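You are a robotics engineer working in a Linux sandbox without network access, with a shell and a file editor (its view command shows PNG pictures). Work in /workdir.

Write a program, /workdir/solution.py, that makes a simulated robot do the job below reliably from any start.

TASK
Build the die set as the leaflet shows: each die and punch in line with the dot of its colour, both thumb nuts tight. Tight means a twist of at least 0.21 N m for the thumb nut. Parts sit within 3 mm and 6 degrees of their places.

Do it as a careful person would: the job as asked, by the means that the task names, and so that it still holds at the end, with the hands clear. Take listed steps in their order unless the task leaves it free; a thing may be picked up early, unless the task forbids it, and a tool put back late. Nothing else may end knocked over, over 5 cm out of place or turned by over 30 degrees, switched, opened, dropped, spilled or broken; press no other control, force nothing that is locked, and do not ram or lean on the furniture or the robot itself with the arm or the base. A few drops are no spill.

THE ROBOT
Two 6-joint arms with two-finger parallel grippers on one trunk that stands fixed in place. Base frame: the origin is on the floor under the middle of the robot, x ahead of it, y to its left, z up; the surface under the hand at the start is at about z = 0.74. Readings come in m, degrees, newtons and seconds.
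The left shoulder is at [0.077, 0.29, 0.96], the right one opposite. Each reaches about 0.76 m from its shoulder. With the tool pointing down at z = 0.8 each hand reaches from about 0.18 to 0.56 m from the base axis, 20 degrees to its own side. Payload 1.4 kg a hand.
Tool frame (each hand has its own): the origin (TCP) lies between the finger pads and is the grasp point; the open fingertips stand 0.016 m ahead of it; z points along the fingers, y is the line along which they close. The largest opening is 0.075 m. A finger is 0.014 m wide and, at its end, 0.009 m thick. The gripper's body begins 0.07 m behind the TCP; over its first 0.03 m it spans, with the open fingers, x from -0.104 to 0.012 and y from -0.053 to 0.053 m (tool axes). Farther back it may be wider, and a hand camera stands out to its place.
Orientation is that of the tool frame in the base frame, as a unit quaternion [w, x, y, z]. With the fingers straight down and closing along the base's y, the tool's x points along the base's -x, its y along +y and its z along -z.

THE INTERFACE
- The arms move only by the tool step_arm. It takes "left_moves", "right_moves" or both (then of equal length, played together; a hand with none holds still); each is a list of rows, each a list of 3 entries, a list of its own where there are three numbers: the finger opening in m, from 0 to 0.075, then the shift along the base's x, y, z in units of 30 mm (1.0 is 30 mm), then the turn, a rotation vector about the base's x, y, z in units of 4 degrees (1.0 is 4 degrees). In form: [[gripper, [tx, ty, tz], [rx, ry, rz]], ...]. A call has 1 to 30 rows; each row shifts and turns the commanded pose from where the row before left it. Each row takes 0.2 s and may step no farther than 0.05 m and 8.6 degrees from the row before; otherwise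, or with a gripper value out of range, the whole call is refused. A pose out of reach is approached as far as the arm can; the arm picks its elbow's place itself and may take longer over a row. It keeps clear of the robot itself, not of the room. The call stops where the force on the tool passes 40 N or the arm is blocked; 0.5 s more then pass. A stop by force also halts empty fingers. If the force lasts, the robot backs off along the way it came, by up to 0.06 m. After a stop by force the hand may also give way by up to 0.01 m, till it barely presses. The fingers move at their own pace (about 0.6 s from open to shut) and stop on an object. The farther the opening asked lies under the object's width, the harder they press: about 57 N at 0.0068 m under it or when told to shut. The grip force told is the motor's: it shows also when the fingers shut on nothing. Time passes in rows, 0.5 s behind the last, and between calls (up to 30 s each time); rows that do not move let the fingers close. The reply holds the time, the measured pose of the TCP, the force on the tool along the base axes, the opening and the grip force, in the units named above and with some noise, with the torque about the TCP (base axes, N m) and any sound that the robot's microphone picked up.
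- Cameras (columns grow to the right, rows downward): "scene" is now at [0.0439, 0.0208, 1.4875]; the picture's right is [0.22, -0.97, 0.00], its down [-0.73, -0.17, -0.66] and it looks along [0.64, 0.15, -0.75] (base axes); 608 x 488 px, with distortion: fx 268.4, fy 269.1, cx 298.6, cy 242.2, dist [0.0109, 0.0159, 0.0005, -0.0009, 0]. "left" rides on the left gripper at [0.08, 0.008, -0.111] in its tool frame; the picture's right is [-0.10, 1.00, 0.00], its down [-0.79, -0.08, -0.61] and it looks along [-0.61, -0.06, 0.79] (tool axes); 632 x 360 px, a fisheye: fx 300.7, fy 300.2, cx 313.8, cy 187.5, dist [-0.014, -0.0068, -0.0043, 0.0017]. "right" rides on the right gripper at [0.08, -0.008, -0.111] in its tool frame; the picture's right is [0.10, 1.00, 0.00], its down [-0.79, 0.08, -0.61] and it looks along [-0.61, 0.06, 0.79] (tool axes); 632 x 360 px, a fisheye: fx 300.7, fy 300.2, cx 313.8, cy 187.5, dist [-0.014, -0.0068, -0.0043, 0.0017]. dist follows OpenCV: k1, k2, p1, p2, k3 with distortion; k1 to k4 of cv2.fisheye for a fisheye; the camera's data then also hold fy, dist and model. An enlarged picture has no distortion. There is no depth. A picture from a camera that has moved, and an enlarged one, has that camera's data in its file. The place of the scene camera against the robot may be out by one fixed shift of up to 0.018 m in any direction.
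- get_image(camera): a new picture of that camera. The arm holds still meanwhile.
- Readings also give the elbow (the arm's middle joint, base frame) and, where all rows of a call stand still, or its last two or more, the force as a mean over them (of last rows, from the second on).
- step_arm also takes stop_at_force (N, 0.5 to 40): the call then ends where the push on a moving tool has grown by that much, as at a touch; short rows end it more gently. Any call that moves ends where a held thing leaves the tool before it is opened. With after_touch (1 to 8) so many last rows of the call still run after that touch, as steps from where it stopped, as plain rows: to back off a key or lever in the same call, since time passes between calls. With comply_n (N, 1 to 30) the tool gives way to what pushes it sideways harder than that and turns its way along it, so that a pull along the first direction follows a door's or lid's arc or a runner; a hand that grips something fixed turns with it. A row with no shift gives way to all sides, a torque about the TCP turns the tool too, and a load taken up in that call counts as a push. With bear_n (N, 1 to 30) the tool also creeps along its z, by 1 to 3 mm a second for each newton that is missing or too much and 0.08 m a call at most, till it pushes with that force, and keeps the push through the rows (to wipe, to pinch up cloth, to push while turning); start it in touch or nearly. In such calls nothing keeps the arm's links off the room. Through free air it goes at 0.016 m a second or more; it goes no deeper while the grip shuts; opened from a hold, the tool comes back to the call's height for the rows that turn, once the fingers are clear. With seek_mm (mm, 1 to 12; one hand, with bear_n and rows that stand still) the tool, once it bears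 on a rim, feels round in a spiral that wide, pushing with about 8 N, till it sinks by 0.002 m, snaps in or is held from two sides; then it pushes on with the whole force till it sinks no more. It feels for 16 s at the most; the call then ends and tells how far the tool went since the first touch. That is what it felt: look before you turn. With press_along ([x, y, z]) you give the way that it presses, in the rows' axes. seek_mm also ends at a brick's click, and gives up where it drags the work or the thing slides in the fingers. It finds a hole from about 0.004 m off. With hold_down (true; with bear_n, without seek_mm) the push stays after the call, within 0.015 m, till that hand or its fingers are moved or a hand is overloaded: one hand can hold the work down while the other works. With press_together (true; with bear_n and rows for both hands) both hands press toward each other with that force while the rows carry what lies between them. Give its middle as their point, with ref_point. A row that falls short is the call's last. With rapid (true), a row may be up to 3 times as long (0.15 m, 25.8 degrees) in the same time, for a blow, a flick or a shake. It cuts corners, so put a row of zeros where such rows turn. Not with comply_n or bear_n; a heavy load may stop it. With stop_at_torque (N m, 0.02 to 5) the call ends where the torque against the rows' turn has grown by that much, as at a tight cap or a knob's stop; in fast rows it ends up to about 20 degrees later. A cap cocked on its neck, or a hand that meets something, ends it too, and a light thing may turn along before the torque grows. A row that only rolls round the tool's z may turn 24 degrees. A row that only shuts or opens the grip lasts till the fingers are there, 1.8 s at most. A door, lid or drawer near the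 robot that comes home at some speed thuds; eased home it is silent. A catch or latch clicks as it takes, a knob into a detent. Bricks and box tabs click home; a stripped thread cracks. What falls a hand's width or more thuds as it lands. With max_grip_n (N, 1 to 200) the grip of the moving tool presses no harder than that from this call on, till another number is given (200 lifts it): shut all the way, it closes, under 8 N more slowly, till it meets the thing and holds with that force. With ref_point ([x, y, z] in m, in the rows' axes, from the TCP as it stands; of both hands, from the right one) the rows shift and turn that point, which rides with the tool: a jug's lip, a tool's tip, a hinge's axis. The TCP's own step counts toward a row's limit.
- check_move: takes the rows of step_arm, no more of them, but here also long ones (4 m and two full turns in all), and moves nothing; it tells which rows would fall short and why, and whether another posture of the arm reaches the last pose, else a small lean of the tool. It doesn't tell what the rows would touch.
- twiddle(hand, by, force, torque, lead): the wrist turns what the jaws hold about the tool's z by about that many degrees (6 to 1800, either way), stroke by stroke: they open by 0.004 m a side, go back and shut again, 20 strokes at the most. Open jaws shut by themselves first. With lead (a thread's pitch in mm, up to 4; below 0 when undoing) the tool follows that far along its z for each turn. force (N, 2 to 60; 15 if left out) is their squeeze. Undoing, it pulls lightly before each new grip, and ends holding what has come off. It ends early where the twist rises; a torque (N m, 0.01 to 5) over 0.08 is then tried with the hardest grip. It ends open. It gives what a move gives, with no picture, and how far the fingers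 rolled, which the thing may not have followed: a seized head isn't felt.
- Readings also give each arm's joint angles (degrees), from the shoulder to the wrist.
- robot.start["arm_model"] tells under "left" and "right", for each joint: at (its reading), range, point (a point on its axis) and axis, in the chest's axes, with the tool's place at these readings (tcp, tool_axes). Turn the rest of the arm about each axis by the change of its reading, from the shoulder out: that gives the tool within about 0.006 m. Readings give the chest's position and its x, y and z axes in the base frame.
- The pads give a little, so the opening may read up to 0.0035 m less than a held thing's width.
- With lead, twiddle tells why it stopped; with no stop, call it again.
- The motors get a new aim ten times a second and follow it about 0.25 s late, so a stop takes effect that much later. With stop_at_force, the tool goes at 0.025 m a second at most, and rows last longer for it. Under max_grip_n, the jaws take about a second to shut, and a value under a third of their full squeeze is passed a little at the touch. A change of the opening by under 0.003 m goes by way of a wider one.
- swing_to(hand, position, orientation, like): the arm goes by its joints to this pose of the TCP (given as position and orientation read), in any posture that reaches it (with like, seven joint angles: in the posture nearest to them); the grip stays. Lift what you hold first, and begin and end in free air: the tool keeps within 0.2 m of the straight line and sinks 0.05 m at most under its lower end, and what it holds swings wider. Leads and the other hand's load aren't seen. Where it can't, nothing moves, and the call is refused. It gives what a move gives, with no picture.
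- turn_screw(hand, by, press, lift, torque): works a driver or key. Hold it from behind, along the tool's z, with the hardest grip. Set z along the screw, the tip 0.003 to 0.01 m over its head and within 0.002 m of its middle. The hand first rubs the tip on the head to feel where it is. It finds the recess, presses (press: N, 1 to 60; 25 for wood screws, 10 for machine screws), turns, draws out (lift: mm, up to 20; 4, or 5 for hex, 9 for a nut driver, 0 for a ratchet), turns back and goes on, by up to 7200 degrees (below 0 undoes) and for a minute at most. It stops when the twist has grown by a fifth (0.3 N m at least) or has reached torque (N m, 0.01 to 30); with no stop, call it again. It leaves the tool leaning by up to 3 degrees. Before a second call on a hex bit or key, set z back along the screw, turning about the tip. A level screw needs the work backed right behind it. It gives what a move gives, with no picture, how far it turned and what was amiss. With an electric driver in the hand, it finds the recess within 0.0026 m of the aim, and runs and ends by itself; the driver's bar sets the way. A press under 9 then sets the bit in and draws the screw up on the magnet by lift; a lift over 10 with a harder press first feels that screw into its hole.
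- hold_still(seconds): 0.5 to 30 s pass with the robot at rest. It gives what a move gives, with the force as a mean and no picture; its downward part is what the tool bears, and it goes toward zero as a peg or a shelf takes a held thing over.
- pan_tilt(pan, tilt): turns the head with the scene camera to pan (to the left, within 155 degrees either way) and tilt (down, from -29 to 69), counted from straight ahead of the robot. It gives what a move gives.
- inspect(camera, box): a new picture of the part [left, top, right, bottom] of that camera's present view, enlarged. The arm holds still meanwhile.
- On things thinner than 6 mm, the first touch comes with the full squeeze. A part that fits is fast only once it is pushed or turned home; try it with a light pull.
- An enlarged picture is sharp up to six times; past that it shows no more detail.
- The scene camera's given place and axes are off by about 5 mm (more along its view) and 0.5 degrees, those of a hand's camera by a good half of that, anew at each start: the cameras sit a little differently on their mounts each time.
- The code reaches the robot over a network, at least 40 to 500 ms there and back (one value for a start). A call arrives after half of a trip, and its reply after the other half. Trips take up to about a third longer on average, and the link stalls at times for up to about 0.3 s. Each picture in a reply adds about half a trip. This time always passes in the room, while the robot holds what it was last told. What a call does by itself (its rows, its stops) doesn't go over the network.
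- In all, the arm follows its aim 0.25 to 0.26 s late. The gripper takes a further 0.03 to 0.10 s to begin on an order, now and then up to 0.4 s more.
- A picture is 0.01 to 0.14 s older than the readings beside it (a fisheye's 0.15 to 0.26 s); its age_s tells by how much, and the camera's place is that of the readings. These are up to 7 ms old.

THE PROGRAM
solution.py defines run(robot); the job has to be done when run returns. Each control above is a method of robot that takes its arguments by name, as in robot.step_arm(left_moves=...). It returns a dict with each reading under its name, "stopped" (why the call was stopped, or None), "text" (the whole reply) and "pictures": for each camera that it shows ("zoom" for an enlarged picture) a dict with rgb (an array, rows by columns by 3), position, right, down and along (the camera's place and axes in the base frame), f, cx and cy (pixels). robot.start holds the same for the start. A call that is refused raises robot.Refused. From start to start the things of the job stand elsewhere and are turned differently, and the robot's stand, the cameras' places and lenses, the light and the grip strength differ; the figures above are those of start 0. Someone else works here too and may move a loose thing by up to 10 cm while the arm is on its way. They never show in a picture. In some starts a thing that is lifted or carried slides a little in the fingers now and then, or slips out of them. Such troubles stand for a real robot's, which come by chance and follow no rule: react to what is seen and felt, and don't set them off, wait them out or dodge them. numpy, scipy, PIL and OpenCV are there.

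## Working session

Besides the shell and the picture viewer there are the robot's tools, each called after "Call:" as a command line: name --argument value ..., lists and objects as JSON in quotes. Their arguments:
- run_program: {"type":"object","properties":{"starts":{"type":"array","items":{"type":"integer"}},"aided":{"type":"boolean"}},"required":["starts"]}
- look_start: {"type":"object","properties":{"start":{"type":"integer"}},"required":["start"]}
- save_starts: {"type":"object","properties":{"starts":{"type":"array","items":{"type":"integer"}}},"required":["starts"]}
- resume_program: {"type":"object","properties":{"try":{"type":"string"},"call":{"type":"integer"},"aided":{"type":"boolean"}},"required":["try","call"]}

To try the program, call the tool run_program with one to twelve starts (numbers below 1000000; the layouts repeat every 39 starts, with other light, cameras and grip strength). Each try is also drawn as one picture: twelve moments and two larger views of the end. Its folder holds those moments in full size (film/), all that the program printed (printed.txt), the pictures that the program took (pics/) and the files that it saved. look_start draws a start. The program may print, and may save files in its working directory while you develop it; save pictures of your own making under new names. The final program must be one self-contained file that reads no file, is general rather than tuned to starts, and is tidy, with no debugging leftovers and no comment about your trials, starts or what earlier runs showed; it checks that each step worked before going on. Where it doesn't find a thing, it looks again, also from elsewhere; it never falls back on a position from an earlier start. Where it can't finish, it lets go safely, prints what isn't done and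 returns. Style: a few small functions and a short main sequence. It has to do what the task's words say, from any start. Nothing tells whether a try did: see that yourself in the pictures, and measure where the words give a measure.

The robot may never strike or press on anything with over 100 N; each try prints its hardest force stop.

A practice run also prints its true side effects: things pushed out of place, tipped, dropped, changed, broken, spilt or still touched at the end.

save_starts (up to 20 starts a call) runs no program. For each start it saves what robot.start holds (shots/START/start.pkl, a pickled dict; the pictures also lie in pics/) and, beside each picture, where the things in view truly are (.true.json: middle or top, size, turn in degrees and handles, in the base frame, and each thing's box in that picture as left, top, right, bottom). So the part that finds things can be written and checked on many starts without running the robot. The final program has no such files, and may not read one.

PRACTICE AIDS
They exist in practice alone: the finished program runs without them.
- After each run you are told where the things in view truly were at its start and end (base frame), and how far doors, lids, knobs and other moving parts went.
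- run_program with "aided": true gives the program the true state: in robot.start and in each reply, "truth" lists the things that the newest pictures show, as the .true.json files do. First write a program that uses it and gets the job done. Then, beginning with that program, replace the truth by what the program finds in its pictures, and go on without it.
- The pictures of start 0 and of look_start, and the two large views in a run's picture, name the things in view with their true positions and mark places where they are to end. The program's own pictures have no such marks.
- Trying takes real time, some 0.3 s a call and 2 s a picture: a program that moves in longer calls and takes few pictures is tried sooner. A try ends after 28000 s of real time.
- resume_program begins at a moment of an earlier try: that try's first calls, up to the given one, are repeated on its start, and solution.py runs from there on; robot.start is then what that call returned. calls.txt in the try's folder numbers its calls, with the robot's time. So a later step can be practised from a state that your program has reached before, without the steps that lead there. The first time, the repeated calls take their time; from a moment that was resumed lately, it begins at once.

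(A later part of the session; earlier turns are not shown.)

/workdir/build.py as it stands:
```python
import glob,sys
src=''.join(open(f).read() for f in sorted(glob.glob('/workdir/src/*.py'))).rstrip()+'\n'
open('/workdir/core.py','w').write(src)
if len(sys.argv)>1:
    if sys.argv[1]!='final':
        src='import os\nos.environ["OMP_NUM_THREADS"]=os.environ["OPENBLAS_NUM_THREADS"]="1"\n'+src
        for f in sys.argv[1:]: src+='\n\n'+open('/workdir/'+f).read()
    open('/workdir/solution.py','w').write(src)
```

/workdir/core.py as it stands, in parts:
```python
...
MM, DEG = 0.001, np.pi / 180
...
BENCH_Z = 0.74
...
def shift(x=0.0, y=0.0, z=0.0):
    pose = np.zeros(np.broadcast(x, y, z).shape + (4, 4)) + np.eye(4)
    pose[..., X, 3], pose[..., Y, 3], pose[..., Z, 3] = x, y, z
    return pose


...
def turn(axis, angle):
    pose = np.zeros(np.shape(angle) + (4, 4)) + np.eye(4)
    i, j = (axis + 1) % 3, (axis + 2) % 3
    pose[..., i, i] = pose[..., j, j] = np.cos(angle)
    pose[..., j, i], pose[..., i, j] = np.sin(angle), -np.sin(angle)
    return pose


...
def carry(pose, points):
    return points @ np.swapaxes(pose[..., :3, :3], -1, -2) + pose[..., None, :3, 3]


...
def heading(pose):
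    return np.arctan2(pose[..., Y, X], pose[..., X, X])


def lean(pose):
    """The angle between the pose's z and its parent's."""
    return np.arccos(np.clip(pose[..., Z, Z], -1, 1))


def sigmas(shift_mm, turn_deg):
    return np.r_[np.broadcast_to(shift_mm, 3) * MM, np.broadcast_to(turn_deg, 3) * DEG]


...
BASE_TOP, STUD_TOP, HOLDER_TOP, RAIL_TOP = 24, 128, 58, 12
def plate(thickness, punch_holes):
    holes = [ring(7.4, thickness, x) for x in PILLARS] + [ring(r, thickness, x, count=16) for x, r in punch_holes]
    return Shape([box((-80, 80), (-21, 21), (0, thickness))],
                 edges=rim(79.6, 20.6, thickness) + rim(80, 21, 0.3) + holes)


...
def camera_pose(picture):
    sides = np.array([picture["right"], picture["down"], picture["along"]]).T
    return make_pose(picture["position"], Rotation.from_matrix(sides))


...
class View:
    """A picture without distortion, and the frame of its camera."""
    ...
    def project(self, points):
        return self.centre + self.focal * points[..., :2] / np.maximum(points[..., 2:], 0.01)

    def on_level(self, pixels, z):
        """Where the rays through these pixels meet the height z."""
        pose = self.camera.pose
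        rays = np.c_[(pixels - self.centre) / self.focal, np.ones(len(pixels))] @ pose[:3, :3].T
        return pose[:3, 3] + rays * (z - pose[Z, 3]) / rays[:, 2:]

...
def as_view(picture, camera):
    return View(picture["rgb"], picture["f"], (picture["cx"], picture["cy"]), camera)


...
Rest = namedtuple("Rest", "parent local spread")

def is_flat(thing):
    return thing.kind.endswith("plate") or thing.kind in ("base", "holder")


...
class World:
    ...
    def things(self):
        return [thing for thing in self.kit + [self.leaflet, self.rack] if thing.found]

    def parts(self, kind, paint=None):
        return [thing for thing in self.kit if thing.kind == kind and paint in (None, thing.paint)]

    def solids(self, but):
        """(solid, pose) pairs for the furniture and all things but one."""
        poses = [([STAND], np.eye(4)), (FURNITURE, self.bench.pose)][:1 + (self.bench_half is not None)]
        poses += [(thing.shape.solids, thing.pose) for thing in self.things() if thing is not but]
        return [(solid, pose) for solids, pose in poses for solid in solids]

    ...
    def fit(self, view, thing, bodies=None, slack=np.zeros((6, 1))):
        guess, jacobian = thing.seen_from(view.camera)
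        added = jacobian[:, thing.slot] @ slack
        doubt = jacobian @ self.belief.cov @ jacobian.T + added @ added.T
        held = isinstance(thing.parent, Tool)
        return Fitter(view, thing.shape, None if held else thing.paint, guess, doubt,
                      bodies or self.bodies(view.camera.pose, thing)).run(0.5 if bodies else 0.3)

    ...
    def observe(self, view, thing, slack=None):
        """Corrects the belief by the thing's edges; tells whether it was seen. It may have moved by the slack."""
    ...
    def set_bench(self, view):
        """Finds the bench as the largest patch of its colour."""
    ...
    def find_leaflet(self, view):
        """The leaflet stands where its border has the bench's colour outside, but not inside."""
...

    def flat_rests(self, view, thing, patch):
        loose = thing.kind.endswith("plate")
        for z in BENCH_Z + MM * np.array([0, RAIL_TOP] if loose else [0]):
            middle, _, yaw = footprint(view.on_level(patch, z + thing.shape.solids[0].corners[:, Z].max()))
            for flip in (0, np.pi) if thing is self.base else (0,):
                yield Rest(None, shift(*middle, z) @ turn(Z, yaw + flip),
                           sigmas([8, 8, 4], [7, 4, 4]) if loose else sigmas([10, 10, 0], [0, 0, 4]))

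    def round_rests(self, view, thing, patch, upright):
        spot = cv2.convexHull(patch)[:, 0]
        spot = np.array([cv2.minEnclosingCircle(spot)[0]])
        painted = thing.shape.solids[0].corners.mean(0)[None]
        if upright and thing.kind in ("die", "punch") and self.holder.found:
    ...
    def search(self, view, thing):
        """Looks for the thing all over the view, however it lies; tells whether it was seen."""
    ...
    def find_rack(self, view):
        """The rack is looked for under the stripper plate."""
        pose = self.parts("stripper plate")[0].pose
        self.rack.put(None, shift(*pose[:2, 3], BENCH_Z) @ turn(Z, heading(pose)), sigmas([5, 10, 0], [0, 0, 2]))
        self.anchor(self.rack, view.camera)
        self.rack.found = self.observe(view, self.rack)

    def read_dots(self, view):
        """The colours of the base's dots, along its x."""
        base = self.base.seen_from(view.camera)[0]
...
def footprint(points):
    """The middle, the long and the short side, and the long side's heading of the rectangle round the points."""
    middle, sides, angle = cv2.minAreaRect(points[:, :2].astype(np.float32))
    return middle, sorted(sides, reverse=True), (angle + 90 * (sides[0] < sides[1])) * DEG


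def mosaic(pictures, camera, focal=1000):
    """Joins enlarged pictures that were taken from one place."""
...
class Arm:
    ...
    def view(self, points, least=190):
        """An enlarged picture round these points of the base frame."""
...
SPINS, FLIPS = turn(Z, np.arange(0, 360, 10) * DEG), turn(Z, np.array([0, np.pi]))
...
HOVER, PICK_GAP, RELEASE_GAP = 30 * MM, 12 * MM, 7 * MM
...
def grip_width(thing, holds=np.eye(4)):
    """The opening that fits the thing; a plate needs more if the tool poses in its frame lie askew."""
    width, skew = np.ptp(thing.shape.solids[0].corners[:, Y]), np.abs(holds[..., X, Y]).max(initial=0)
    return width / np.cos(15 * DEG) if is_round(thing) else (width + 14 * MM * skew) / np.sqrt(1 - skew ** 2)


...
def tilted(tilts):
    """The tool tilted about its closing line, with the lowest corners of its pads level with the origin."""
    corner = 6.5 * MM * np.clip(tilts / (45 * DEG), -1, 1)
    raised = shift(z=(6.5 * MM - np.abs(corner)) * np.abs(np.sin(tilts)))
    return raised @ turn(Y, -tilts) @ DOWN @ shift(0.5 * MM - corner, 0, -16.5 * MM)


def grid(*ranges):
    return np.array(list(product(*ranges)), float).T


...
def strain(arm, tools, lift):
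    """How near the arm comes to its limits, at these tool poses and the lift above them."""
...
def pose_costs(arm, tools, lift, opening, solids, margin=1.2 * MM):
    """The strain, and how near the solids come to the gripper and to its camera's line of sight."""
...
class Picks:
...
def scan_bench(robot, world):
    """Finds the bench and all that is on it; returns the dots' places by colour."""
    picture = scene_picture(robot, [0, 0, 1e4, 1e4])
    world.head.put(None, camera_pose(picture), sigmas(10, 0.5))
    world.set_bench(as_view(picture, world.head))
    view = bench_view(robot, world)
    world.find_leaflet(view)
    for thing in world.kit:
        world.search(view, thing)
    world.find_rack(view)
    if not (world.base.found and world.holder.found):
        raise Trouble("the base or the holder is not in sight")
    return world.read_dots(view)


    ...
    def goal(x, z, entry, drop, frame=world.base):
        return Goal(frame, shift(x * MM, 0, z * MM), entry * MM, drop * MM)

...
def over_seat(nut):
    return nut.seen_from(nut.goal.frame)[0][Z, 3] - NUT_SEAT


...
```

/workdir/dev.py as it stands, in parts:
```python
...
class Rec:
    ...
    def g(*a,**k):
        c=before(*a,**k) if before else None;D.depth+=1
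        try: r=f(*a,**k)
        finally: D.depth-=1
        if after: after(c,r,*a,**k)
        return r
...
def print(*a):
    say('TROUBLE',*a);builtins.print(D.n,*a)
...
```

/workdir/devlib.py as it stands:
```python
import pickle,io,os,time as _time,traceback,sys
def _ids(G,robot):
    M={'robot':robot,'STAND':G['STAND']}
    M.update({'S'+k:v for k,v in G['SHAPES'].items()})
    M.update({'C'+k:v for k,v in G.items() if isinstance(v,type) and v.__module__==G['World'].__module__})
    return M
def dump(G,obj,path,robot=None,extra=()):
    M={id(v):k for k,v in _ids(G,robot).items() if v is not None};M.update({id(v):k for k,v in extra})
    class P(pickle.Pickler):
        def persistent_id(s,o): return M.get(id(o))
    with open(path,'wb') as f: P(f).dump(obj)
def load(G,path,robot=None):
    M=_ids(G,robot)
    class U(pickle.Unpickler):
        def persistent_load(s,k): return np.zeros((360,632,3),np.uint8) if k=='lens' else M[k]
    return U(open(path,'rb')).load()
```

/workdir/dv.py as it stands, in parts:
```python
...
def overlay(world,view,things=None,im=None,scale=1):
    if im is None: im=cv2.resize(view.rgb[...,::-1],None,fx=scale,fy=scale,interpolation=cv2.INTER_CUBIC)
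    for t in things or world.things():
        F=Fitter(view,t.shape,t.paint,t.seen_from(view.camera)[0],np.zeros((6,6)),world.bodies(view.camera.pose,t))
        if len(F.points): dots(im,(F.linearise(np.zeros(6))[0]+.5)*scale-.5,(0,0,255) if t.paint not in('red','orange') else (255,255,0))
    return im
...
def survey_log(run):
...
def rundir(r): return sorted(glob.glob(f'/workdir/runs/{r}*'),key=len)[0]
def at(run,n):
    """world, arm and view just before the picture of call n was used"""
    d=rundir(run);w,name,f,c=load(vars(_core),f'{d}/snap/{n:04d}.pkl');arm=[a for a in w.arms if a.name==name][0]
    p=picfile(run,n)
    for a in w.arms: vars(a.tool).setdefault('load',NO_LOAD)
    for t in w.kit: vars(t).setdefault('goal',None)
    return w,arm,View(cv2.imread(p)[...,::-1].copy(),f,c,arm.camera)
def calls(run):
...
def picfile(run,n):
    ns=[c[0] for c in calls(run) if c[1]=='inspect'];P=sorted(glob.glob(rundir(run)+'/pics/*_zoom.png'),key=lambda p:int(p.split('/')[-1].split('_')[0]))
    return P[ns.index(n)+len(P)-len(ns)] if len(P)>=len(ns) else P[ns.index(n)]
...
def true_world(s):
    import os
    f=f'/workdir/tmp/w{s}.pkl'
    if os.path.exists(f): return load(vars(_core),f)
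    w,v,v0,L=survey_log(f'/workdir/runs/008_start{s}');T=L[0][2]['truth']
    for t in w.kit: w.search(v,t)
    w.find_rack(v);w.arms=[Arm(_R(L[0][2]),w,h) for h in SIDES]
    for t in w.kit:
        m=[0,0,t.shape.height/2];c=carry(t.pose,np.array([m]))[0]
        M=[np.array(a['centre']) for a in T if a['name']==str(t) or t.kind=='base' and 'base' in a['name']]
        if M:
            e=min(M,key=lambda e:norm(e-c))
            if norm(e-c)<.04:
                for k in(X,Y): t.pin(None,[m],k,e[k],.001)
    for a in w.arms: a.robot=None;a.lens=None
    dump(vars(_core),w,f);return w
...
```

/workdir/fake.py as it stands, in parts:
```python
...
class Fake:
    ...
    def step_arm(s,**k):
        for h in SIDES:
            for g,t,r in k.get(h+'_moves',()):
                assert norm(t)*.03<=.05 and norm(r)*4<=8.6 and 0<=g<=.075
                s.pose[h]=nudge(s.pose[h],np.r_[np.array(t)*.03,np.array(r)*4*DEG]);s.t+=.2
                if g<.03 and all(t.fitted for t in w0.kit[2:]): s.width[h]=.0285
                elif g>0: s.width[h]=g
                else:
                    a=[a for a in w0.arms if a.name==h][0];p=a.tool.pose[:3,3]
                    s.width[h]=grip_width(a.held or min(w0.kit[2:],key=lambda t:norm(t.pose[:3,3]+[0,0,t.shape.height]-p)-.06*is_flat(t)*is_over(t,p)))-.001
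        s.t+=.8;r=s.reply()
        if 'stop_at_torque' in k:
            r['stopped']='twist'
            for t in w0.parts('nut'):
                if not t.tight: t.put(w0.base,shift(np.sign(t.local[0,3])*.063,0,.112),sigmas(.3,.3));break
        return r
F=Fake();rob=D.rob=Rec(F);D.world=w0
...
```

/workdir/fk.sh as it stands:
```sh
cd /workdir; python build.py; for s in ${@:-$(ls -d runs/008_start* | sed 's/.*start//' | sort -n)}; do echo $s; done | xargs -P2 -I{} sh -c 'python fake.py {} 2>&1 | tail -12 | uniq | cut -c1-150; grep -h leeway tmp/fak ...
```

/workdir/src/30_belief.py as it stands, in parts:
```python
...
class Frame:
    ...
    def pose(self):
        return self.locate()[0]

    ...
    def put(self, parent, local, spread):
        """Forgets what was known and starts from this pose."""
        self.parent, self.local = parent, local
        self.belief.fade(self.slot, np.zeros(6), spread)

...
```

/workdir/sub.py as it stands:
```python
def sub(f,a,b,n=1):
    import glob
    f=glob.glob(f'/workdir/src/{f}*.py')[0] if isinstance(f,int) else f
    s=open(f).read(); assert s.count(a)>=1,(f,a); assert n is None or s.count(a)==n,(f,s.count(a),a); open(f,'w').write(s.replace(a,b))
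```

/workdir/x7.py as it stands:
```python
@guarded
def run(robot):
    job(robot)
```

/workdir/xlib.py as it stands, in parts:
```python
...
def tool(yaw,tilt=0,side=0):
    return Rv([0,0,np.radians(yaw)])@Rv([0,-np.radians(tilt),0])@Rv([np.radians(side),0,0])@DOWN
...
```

```bash
cd /workdir && cat t_hard.py; grep -n "cannot be reached" runs/031_start16/dev.log | head -3; ls runs/031_start16/snap | grep cp | tr '\n' ' '
```

```text
from dv import *
np.set_printoptions(precision=1)
def rep(m,t0): h=m.grasp;print(f'{m.cost:.1f} {m.arm.name} tilt {np.degrees(np.arcsin(-h[2,0])):.0f} roll {np.degrees(np.arcsin(h[2,1])):.0f} skew {np.degrees(np.arcsin(h[0,1])):.0f}',h[:3,3]*1000,m.goal.frame,m.goal.pose[:3,3]*1000,f'L{lean(m.goal.pose)/DEG:.0f} {time.time()-t0:.1f}s')
for run,n in (('031_start11',343),('031_start16',394),('031_start4',356),('031_start8',120),('031_start8',647),('031_start11',503),('031_start2',113)):
    ns=sorted(int(f[-8:-4]) for f in glob.glob(rundir(run)+'/snap/0*'));n=min(ns,key=lambda k:abs(k-n))
    w,arm,v=at(run,n);dots=dict(zip(COLOURS,STATIONS));t0=time.time()
    t,g=next((t,g) for t,g in steps(w,dots) if not t.fitted)
    if run=='031_start8' and n==120: t,g=[(t,g) for t,g in steps(w,dots) if str(t)=='blue die'][0]
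    if run=='031_start11' and n==343: t,g=[(t,g) for t,g in steps(w,dots) if t.kind=='spring' and t.pose[1,3]<0][0]
    if run in('031_start16','031_start4'): t,g=[(t,g) for t,g in steps(w,dots) if t.kind=='punch plate'][0]
    if run=='031_start2': t,g=[(t,g) for t,g in steps(w,dots) if str(t)=='yellow die'][0]
    if arm.held: t,g=[(t,g) for t,g in steps(w,dots) if t is arm.held][0]
    print(run,n,t,end=' ')
    try: rep(next_move(w,t,g,direct=not arm.held),t0)
    except Trouble as e: print(e,time.time()-t0)
715: 394  611.4 TROUBLE the silver punch plate cannot be reached
729: 402  622.3 TROUBLE the silver punch plate cannot be reached
744: 410  633.0 TROUBLE the silver punch plate cannot be reached
cp0027.pkl cp0059.pkl cp0083.pkl cp0109.pkl cp0161.pkl cp0224.pkl cp0258.pkl cp0314.pkl cp0357.pkl cp0394.pkl cp0452.pkl 
```

```bash
cd /workdir && cat > t_far.py <<'E'
from dv import *
np.set_printoptions(precision=1)
run,n='031_start16',394
ns=sorted(int(f[-8:-4]) for f in glob.glob(rundir(run)+'/snap/0*'));n=max(k for k in ns if k<=n)
w,arm,v=at(run,n);t=w.parts('punch plate')[0];arm=w.arms[0];S=w.solids(t)
print('bench',w.bench.pose[:3,3]/MM,'plate',t.pose[:3,3]/MM,heading(t.pose)/DEG,'rack',w.rack.pose[:3,3]/MM,[(str(o),o.pose[:2,3]/MM) for o in w.things() if norm(o.pose[:2,3]-t.pose[:2,3])<.25])
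tilts,rolls,offsets,skews=grid(range(-60,61,6),range(-32,33,4),range(-81,82,9),(-40,-33,-26,-18,-9,0,9,18,26,33,40))
middle=t.shape.height/2
poses=(shift(offsets*MM,0,middle)@turn(Z,skews*DEG)@turn(X,rolls*DEG)@shift(z=min(2*MM-middle,-3.5*MM))@tilted(tilts*DEG))
for f,F in enumerate(FLIPS):
    H=F@poses;T=t.pose@H
    for lift in (30*MM,):
        ok=np.isfinite(strain(arm,T,lift));print('flip',f,'reach',ok.sum())
        for sk in np.unique(skews):
            m=ok&(skews==sk)
            if not m.any(): continue
            c=pose_costs(arm,T[m],lift,grip_width(t,H[m])+PICK_GAP,S);g=np.isfinite(c)
            A=np.c_[tilts[m],rolls[m],offsets[m],c]
            print(' skew',sk,'reach',m.sum(),'minroll',np.abs(rolls[m]).min(),'free',g.sum(),A[g][np.argsort(c[g]+(A[g,1]/5)**2)[:2]].tolist() if g.any() else '')
E
python t_far.py | sed 's/\(\.[0-9]\)[0-9]*/\1/g'
```

```text
bench [565.4 249.1 740. ] plate [646.2 581.3 741. ] 92.0 rack [569.8 571.4 740. ] [('silver punch plate', array([646.2, 581.3])), ('orange top plate', array([486.1, 621.7])), ('None rack', array([569.8, 571.4]))]
flip 0 reach 6109
 skew -40.0 reach 1063 minroll 0.0 free 5 [[48.0, 0.0, 45.0, 5.6], [48.0, 0.0, 36.0, 6.1]]
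 skew -33.0 reach 942 minroll 0.0 free 0 
 skew -26.0 reach 840 minroll 0.0 free 0 
 skew -18.0 reach 730 minroll 0.0 free 0 
 skew -9.0 reach 615 minroll 8.0 free 0 
 skew 0.0 reach 481 minroll 20.0 free 0 
 skew 9.0 reach 329 minroll 24.0 free 0 
 skew 18.0 reach 220 minroll 24.0 free 0 
 skew 26.0 reach 219 minroll 24.0 free 0 
 skew 33.0 reach 275 minroll 20.0 free 0 
 skew 40.0 reach 395 minroll 16.0 free 0 
flip 1 reach 2310
 skew -18.0 reach 5 minroll 32.0 free 0 
 skew -9.0 reach 441 minroll 12.0 free 0 
 skew 0.0 reach 459 minroll 20.0 free 0 
 skew 9.0 reach 270 minroll 24.0 free 0 
 skew 18.0 reach 212 minroll 24.0 free 0 
 skew 26.0 reach 233 minroll 24.0 free 0 
 skew 33.0 reach 299 minroll 20.0 free 0 
 skew 40.0 reach 391 minroll 12.0 free 0 
```

```bash
cd /workdir && cat > tmp/p.py <<'E'
from sub import sub
sub(50,'''    def flat_rests(self, view, thing, patch):
        loose = thing.kind.endswith("plate")
        for z in BENCH_Z + MM * np.array([0, RAIL_TOP] if loose else [0]):
            middle, _, yaw = footprint(view.on_level(patch, z + thing.shape.solids[0].corners[:, Z].max()))
            for flip in (0, np.pi) if thing is self.base else (0,):
                yield Rest(None, shift(*middle, z) @ turn(Z, yaw + flip),
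                           sigmas([8, 8, 4], [7, 4, 4]) if loose else sigmas([10, 10, 0], [0, 0, 4]))
''','''    def flat_rests(self, view, thing, patch):
        def resting_at(z):
            middle, _, yaw = footprint(view.on_level(patch, z + thing.shape.solids[0].corners[:, Z].max()))
            return shift(*middle, z) @ turn(Z, yaw)

        low, high = resting_at(BENCH_Z), resting_at(BENCH_Z + RAIL_TOP * MM)
        if not thing.kind.endswith("plate"):
            return [Rest(None, low @ turn(Z, flip), sigmas([10, 10, 0], [0, 0, 4])) for flip in (0, np.pi)]
        x, y, _ = np.abs(carry(inv(self.rack.pose) @ high, thing.shape.skin)).T / MM
        poses = [high if ((np.abs(x - 50) < 6) & (y < 105)).any() else low] if self.rack.found else [high, low]
        return [Rest(None, pose, sigmas([8, 8, 3], [7, 4, 4])) for pose in poses]
''')
sub(50,'''        """The rack is looked for under the stripper plate."""
        pose = self.parts("stripper plate")[0].pose
''','''        """The rack is looked for under the stripper plate."""
        stripper = self.parts("stripper plate")[0]
        self.search(view, stripper)
        pose = stripper.pose
''')
sub(80,'''    for thing in world.kit:
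        world.search(view, thing)
    world.find_rack(view)
''','''    world.find_rack(view)
    for thing in world.kit:
        world.search(view, thing)
''')
E
python tmp/p.py; python build.py; cat t_survey.py; ls runs/031_start1 runs/031_start1/pics | head -30
```

```text
from dv import *
for run in sys.argv[1:] or sorted(glob.glob('runs/008_*')):
    t0=time.time();w,v,v0,L=survey_log(run);T=L[0][2]['truth'];out=[f'{w.fit(v,w.leaflet).score:.2f}']
    for t in w.kit:
        f=w.search(v,t);c=carry(t.pose,np.array([[0,0,t.shape.height/2]]))[0]
        M=[np.array(a['centre'])-c for a in T if a['name']==str(t) or t.kind=='base' and 'base' in a['name']]
        e=min(M,key=norm) if M else None
        if f.score<.7 or (M and norm(e)>.025) or lean(t.pose)>.1: out.append(f"{t.paint[:3]}{t.kind[:3]} {f.score:.2f}"+(f'({norm(e)*1000:.0f})' if M else '')+('' if lean(t.pose)<.05 else f' L{lean(t.pose)/DEG:.0f}'))
    w.find_rack(v);P=inv(w.bench.pose)@w.leaflet.pose
    print(run[8:],P[:2,3],round(heading(P)/DEG,1),w.rack.found,''.join(c[0] for c in w.read_dots(v)),f'{time.time()-t0:.1f}s',' '.join(out))
runs/031_start1:
calls.pkl
calls.txt
dev.log
film
film.png
pics
printed.txt
snap
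solution.py

runs/031_start1/pics:
000_left.json
000_left.png
000_right.json
000_right.png
000_scene.json
000_scene.png
001_zoom.json
001_zoom.png
003_zoom.json
003_zoom.png
007_zoom.json
007_zoom.png
008_zoom.json
008_zoom.png
009_zoom.json
009_zoom.png
010_zoom.json
010_zoom.png
```

```bash
cd /workdir && cat runs/031_start1/pics/007_zoom.json; head -14 runs/031_start1/calls.txt | cut -c1-140; cat >> dv.py <<'E'
import json,os
def pic(f):
    d=json.load(open(f[:-4]+'.json'));d['rgb']=cv2.imread(f)[...,::-1].copy();return d
def scene_surveys(run):
    """the scene zooms of a run, by picture file"""
    P=sorted(glob.glob(rundir(run)+'/pics/*_zoom.png'),key=lambda p:int(p.split('/')[-1].split('_')[0]))
    return [p for p in P if json.load(open(p[:-4]+'.json'))['position'][2]>1.4]
def resurvey(run):
    P=list(map(pic,scene_surveys(run)[:5]));w=World();w.head.put(None,camera_pose(P[0]),sigmas(10,.5));w.set_bench(as_view(P[0],w.head))
    v=mosaic(P[1:],w.head);w.find_leaflet(v);return w,v
def shot_truth(s):
    T={}
    for f in glob.glob(f'/workdir/shots/{s%39}/pics/*.true.json'):
        for t in json.load(open(f))['things']: T[t['name']+str(t['centre'])]=t
    return list(T.values())
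E
cat > t_survey.py <<'E'
from dv import *
for run in sys.argv[1:] or sorted(glob.glob('runs/008_*'))+sorted(glob.glob('runs/031_*')):
    t0=time.time();w,v=survey_log(run)[:2] if '008' in run else resurvey(run[5:]);T=shot_truth(int(run.split('start')[1]));out=[]
    w.find_rack(v)
    for t in w.kit:
        f=w.search(v,t);c=carry(t.pose,np.array([[0,0,t.shape.height/2]]))[0]
        M=[np.array(a['centre'])-c for a in T if a['name']==str(t) or t.kind=='base' and 'base' in a['name']]
        e=min(M,key=norm) if M else None
        if not f or (M and (norm(e)>.03 or abs(e[2])>.004)) or lean(t.pose)>.1: out.append(f"{t.paint[:3]}{t.kind[:3]} {f}"+(f'({norm(e)*1000:.0f},{e[2]*1000:.0f})' if M else '')+('' if lean(t.pose)<.05 else f' L{lean(t.pose)/DEG:.0f}'))
    print(run[5:],w.rack.found,''.join(c[0] for c in w.read_dots(v)),f'{time.time()-t0:.1f}s',' '.join(out))
E
python t_survey.py
```

```text
{"position": [0.0365, 0.0174, 1.4779], "right": [0.2068, -0.9784, 0.0], "down": [-0.8024, -0.1696, -0.5722], "along": [0.5598, 0.1183, -0.8201], "f": 268.1, "cx": 300.1, "cy": 242.2, "age_s": 0.032}1 0.1 s inspect
2 3.8 s step_arm
3 3.9 s inspect
4 7.5 s step_arm
5 8.6 s pan_tilt
6 8.7 s inspect
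7 8.8 s inspect
8 9.0 s inspect
9 9.1 s inspect
10 9.2 s inspect
11 21.6 s step_arm
12 21.7 s inspect
13 25.3 s step_arm
14 25.4 s inspect
008_start0 True gryb 6.3s 
008_start10 True gryb 6.3s 
008_start11 True gryb 5.3s oratop True(9,0) L6
008_start12 True gryb 5.1s 
008_start13 True gryb 4.3s 
008_start16 True gryb 4.7s 
008_start18 True gryb 4.8s 
008_start2 True gryb 6.4s 
008_start3 True gryb 5.8s oratop True(12,5) L17
008_start5 False gryb 6.7s 
008_start7 True gryb 8.1s oratop True(5,-3) L24
008_start9 True gryb 6.4s 
031_start0 True gryb 6.0s 
031_start1 False gryb 6.5s silpun True(22,11) oratop True(21,10)
031_start11 True gryb 5.0s oratop True(9,1) L6
031_start16 True gryb 5.7s 
031_start2 True gryb 6.6s 
031_start4 True gryb 6.6s 
031_start6 False gryb 8.2s silpun True(15,9) blastr True(16,10) oratop True(14,9)
031_start8 True gryb 8.0s 
```

```bash
cd /workdir && cat > tmp/t.py <<'E'
from dv import *
ims=[]
for run in ('008_start5','031_start1','031_start6','008_start3','008_start7','008_start11'):
    w,v=survey_log('runs/'+run)[:2] if '008' in run else resurvey(run);T=shot_truth(int(run.split('start')[1]))
    w.find_rack(v);print(run,w.rack.found,round(w.fit(v,w.rack).score,2),[(t['name'][:3],t['centre'],t['yaw'],t['tilt']) for t in T if 'plate' in t['name']])
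    for t in w.kit[:5]: w.search(v,t)
    im=overlay(w,v,w.kit[2:5]+[w.rack]);c=v.project(carry(inv(v.camera.pose),w.kit[3].pose[None,:3,3]))[0].astype(int)
    im=np.pad(im,((300,300),(300,300),(0,0)));ims.append(cv2.resize(im[c[1]+300-130:c[1]+300+170,c[0]+300-170:c[0]+300+170],None,fx=1.4,fy=1.4))
cv2.imwrite('tmp/a.png',np.vstack([np.hstack(ims[:3]),np.hstack(ims[3:])]))
E
PYTHONPATH=. python tmp/t.py
```

```text
Traceback (most recent call last):
  File "/workdir/tmp/t.py", line 1, in <module>
    from dv import *
  File "/workdir/dv.py", line 1, in <module>
    from core import *
  File "/workdir/core.py", line 13, in <module>
    import cv2
ModuleNotFoundError: No module named 'cv2'
```

View /workdir/tmp/a.png

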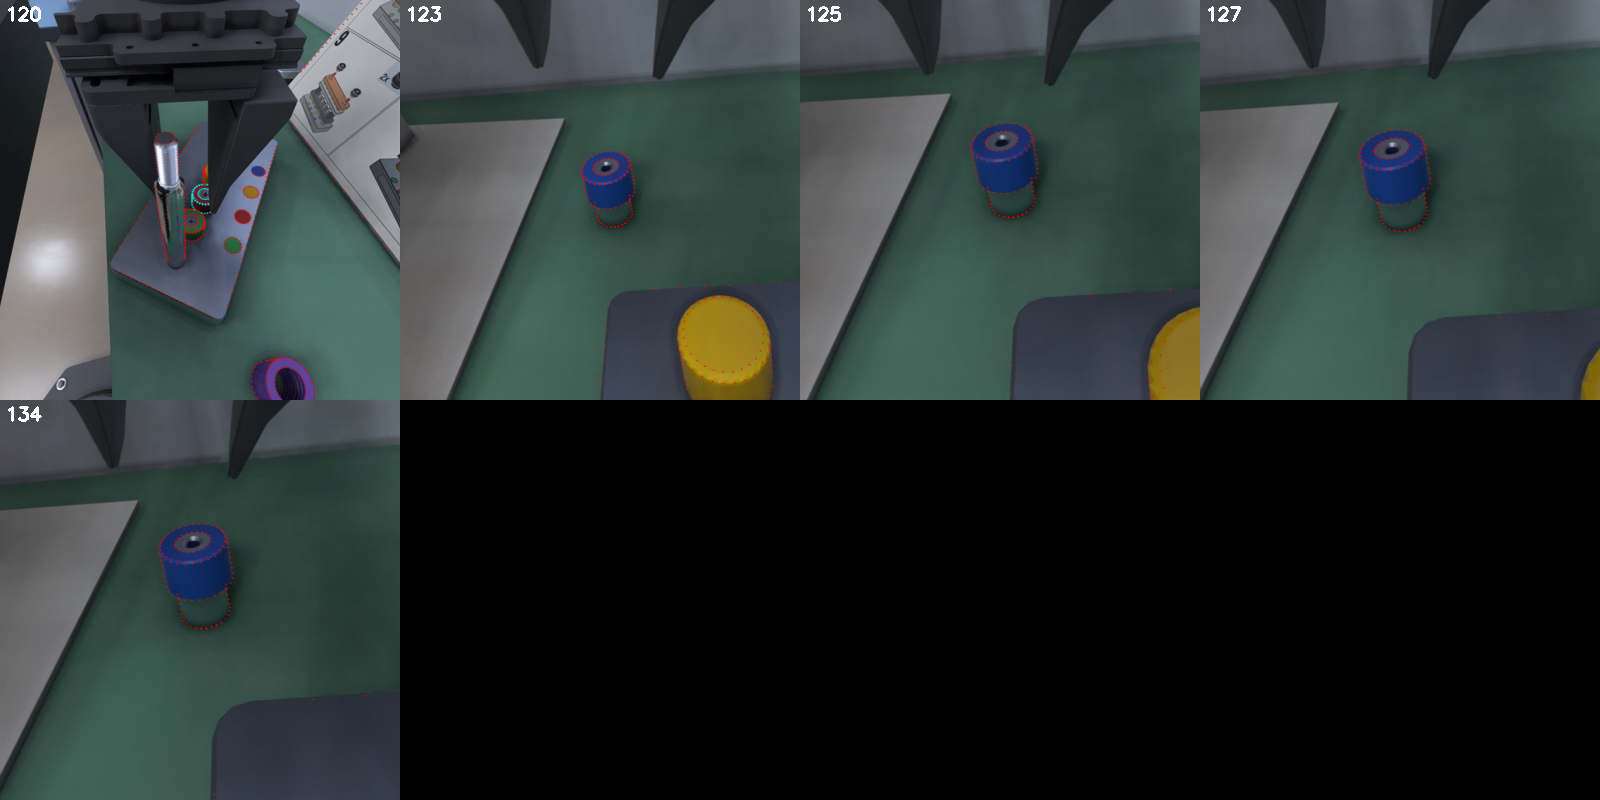

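```bash
cd /workdir && cp tmp/t.py t_tmp.py && python t_tmp.py
```

```text
008_start5 False 0.41 [('bla', [0.479, 0.566, 0.756], -77.0, 0), ('sil', [0.553, 0.583, 0.757], -77.0, 0), ('ora', [0.405, 0.549, 0.758], -77.0, 0)]
031_start1 False 0.4 [('bla', [0.343, 0.644, 0.756], -90.0, 0), ('sil', [0.419, 0.644, 0.757], -90.0, 0), ('ora', [0.267, 0.643, 0.758], -90.0, 0)]
031_start6 False 0.38 [('bla', [0.349, 0.55, 0.756], -79.0, 0), ('sil', [0.423, 0.565, 0.757], -79.0, 0), ('ora', [0.274, 0.535, 0.758], -79.0, 0)]
008_start3 True 0.54 [('bla', [0.367, 0.618, 0.756], -96.0, 0), ('sil', [0.442, 0.611, 0.757], -96.0, 0), ('ora', [0.258, 0.529, 0.752], 119.0, 17)]
008_start7 True 0.69 [('bla', [0.398, 0.599, 0.756], -80.0, 0), ('sil', [0.473, 0.613, 0.757], -80.0, 0), ('ora', [0.275, 0.644, 0.754], 91.0, 25)]
008_start11 True 0.54 [('bla', [0.441, 0.449, 0.756], -91.0, 0), ('sil', [0.517, 0.448, 0.757], -91.0, 0), ('ora', [0.347, 0.417, 0.757], -62.0, 7)]
```

View /workdir/tmp/a.png

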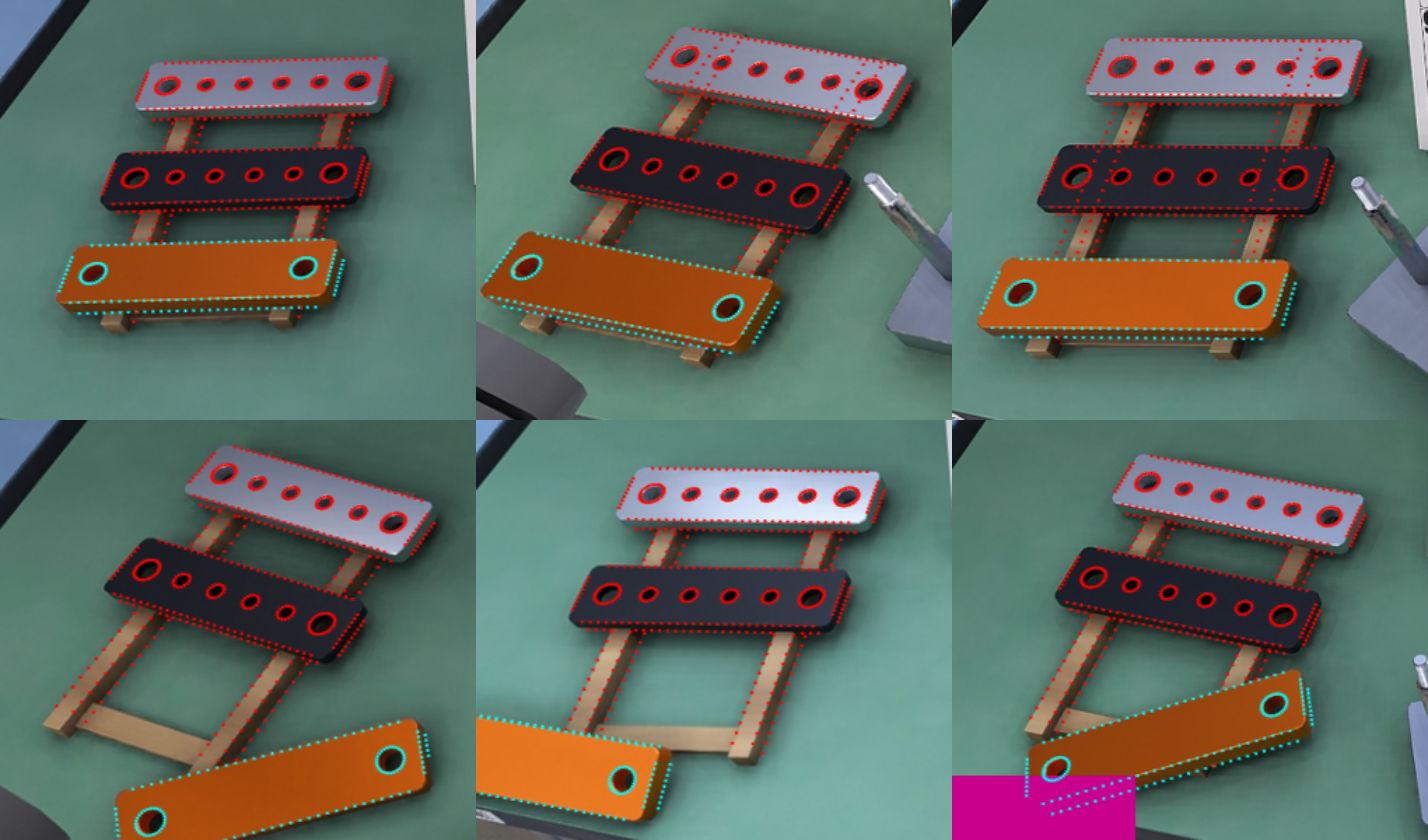

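```bash
cd /workdir && cat > tmp/p.py <<'E'
from sub import sub
sub(50,'''        """The rack is looked for under the stripper plate."""
        stripper = self.parts("stripper plate")[0]
        self.search(view, stripper)
        pose = stripper.pose
''','''        """The rack is looked for under the stripper plate; it tells how high the plates lie."""
        pose = self.parts("stripper plate")[0].pose
''')
sub(50,'''        self.rack.found = self.observe(view, self.rack)
''','''        self.rack.found = self.observe(view, self.rack)
        for plate in filter(is_plate, self.kit):
            self.search(view, plate)
''')
sub(50,'''def is_flat(thing):
    return thing.kind.endswith("plate") or thing.kind in ("base", "holder")
''','''def is_plate(thing):
    return thing.kind.endswith("plate")


def is_flat(thing):
    return is_plate(thing) or thing.kind in ("base", "holder")
''')
sub(50,'''        if not thing.kind.endswith("plate"):''','''        if not is_plate(thing):''')
sub(80,'''    world.find_rack(view)
    for thing in world.kit:
        world.search(view, thing)
''','''    for thing in world.kit:
        world.search(view, thing)
    world.find_rack(view)
''')
sub('t_survey.py','''    w.find_rack(v)
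    for t in w.kit:
        f=w.search(v,t);c=''','''    for t in w.kit: w.search(v,t)
    w.find_rack(v);e=w.rack.pose[:2,3]-w.kit[3].pose[:2,3];out=[f'{w.fit(v,w.rack).score:.2f} {norm(e)*1000:.0f}']
    for t in w.kit:
        f=t.found;c=''')
E
python tmp/p.py; python build.py; python t_survey.py
```

```text
008_start0 True gryb 6.7s 0.97 1
008_start10 True gryb 6.7s 0.95 5
008_start11 True gryb 6.5s 0.94 1 oratop True(9,0) L6
008_start12 True gryb 6.3s 0.96 1 oratop True(13,-0) L8
008_start13 True gryb 6.2s 0.98 0
008_start16 True gryb 6.4s 0.98 1
008_start18 True gryb 6.3s 0.88 0
008_start2 True gryb 7.4s 0.95 1
008_start3 True gryb 8.1s 0.94 4 oratop True(12,5) L17
008_start5 True gryb 7.3s 0.89 1
008_start7 True gryb 9.5s 0.95 1 oratop True(5,-3) L23
008_start9 True gryb 8.0s 0.94 5
031_start0 True gryb 7.9s 0.96 6
031_start1 True gryb 8.7s 0.92 1
031_start11 True gryb 15.9s 0.94 1 oratop True(9,1) L6
031_start16 True gryb 11.2s 0.93 7
031_start2 True gryb 11.2s 0.95 1
031_start4 True gryb 9.5s 0.97 1
031_start6 True gryb 9.3s 0.96 4
031_start8 True gryb 10.9s 0.91 0
```

```bash
cd /workdir && python -c "
from dv import *
for s in range(20): print(s,[(t['centre'][2],t['tilt']) for t in shot_truth(s) if 'orange' in t['name']],end=' ')
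"; echo; sed -i "s/^print('bench'/t.put(None,shift(.638,.576,.752)@turn(Z,91*DEG),sigmas(1,1));w.rack.put(None,shift(.562,.575,.74)@turn(Z,91*DEG),sigmas(1,1))\nprint('bench'/" t_far.py; python t_far.py | sed 's/\(\.[0-9]\)[0-9]*/\1/g'
```

```text
0 [(0.758, 0)] 1 [(0.758, 0)] 2 [(0.758, 0)] 3 [(0.752, 17)] 4 [(0.746, 0)] 5 [(0.758, 0)] 6 [(0.758, 0)] 7 [(0.754, 25)] 8 [(0.758, 0)] 9 [(0.746, 0)] 10 [(0.746, 0)] 11 [(0.757, 7)] 12 [(0.756, 7)] 13 [(0.758, 5)] 14 [(0.749, 3)] 15 [(0.758, 0)] 16 [(0.758, 0)] 17 [(0.758, 0)] 18 [(0.758, 0)] 19 [(0.758, 0)] 
bench [565.4 249.1 740. ] plate [638. 576. 752.] 91.0 rack [562. 575. 740.] [('silver punch plate', array([638., 576.])), ('orange top plate', array([486.1, 621.7])), ('None rack', array([562., 575.]))]
flip 0 reach 7088
 skew -40.0 reach 1168 minroll 0.0 free 103 [[48.0, 0.0, 45.0, 1.6], [48.0, 0.0, 0.0, 1.6]]
 skew -33.0 reach 1058 minroll 0.0 free 91 [[48.0, 0.0, 0.0, 1.6], [54.0, 0.0, 0.0, 1.7]]
 skew -26.0 reach 936 minroll 0.0 free 58 [[42.0, -8.0, -9.0, 2.0], [42.0, -8.0, -18.0, 2.0]]
 skew -18.0 reach 819 minroll 0.0 free 19 [[54.0, -8.0, 63.0, 5.0], [54.0, -12.0, 63.0, 4.4]]
 skew -9.0 reach 707 minroll 4.0 free 1 [[54.0, -16.0, 72.0, 5.4]]
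 skew 0.0 reach 578 minroll 16.0 free 0 
 skew 9.0 reach 433 minroll 20.0 free 0 
 skew 18.0 reach 298 minroll 24.0 free 0 
 skew 26.0 reach 281 minroll 20.0 free 0 
 skew 33.0 reach 340 minroll 20.0 free 0 
 skew 40.0 reach 470 minroll 12.0 free 0 
flip 1 reach 2863
 skew -18.0 reach 5 minroll 32.0 free 0 
 skew -9.0 reach 485 minroll 8.0 free 0 
 skew 0.0 reach 622 minroll 16.0 free 0 
 skew 9.0 reach 377 minroll 20.0 free 0 
 skew 18.0 reach 277 minroll 24.0 free 0 
 skew 26.0 reach 296 minroll 20.0 free 0 
 skew 33.0 reach 356 minroll 16.0 free 0 
 skew 40.0 reach 445 minroll 8.0 free 0 
```

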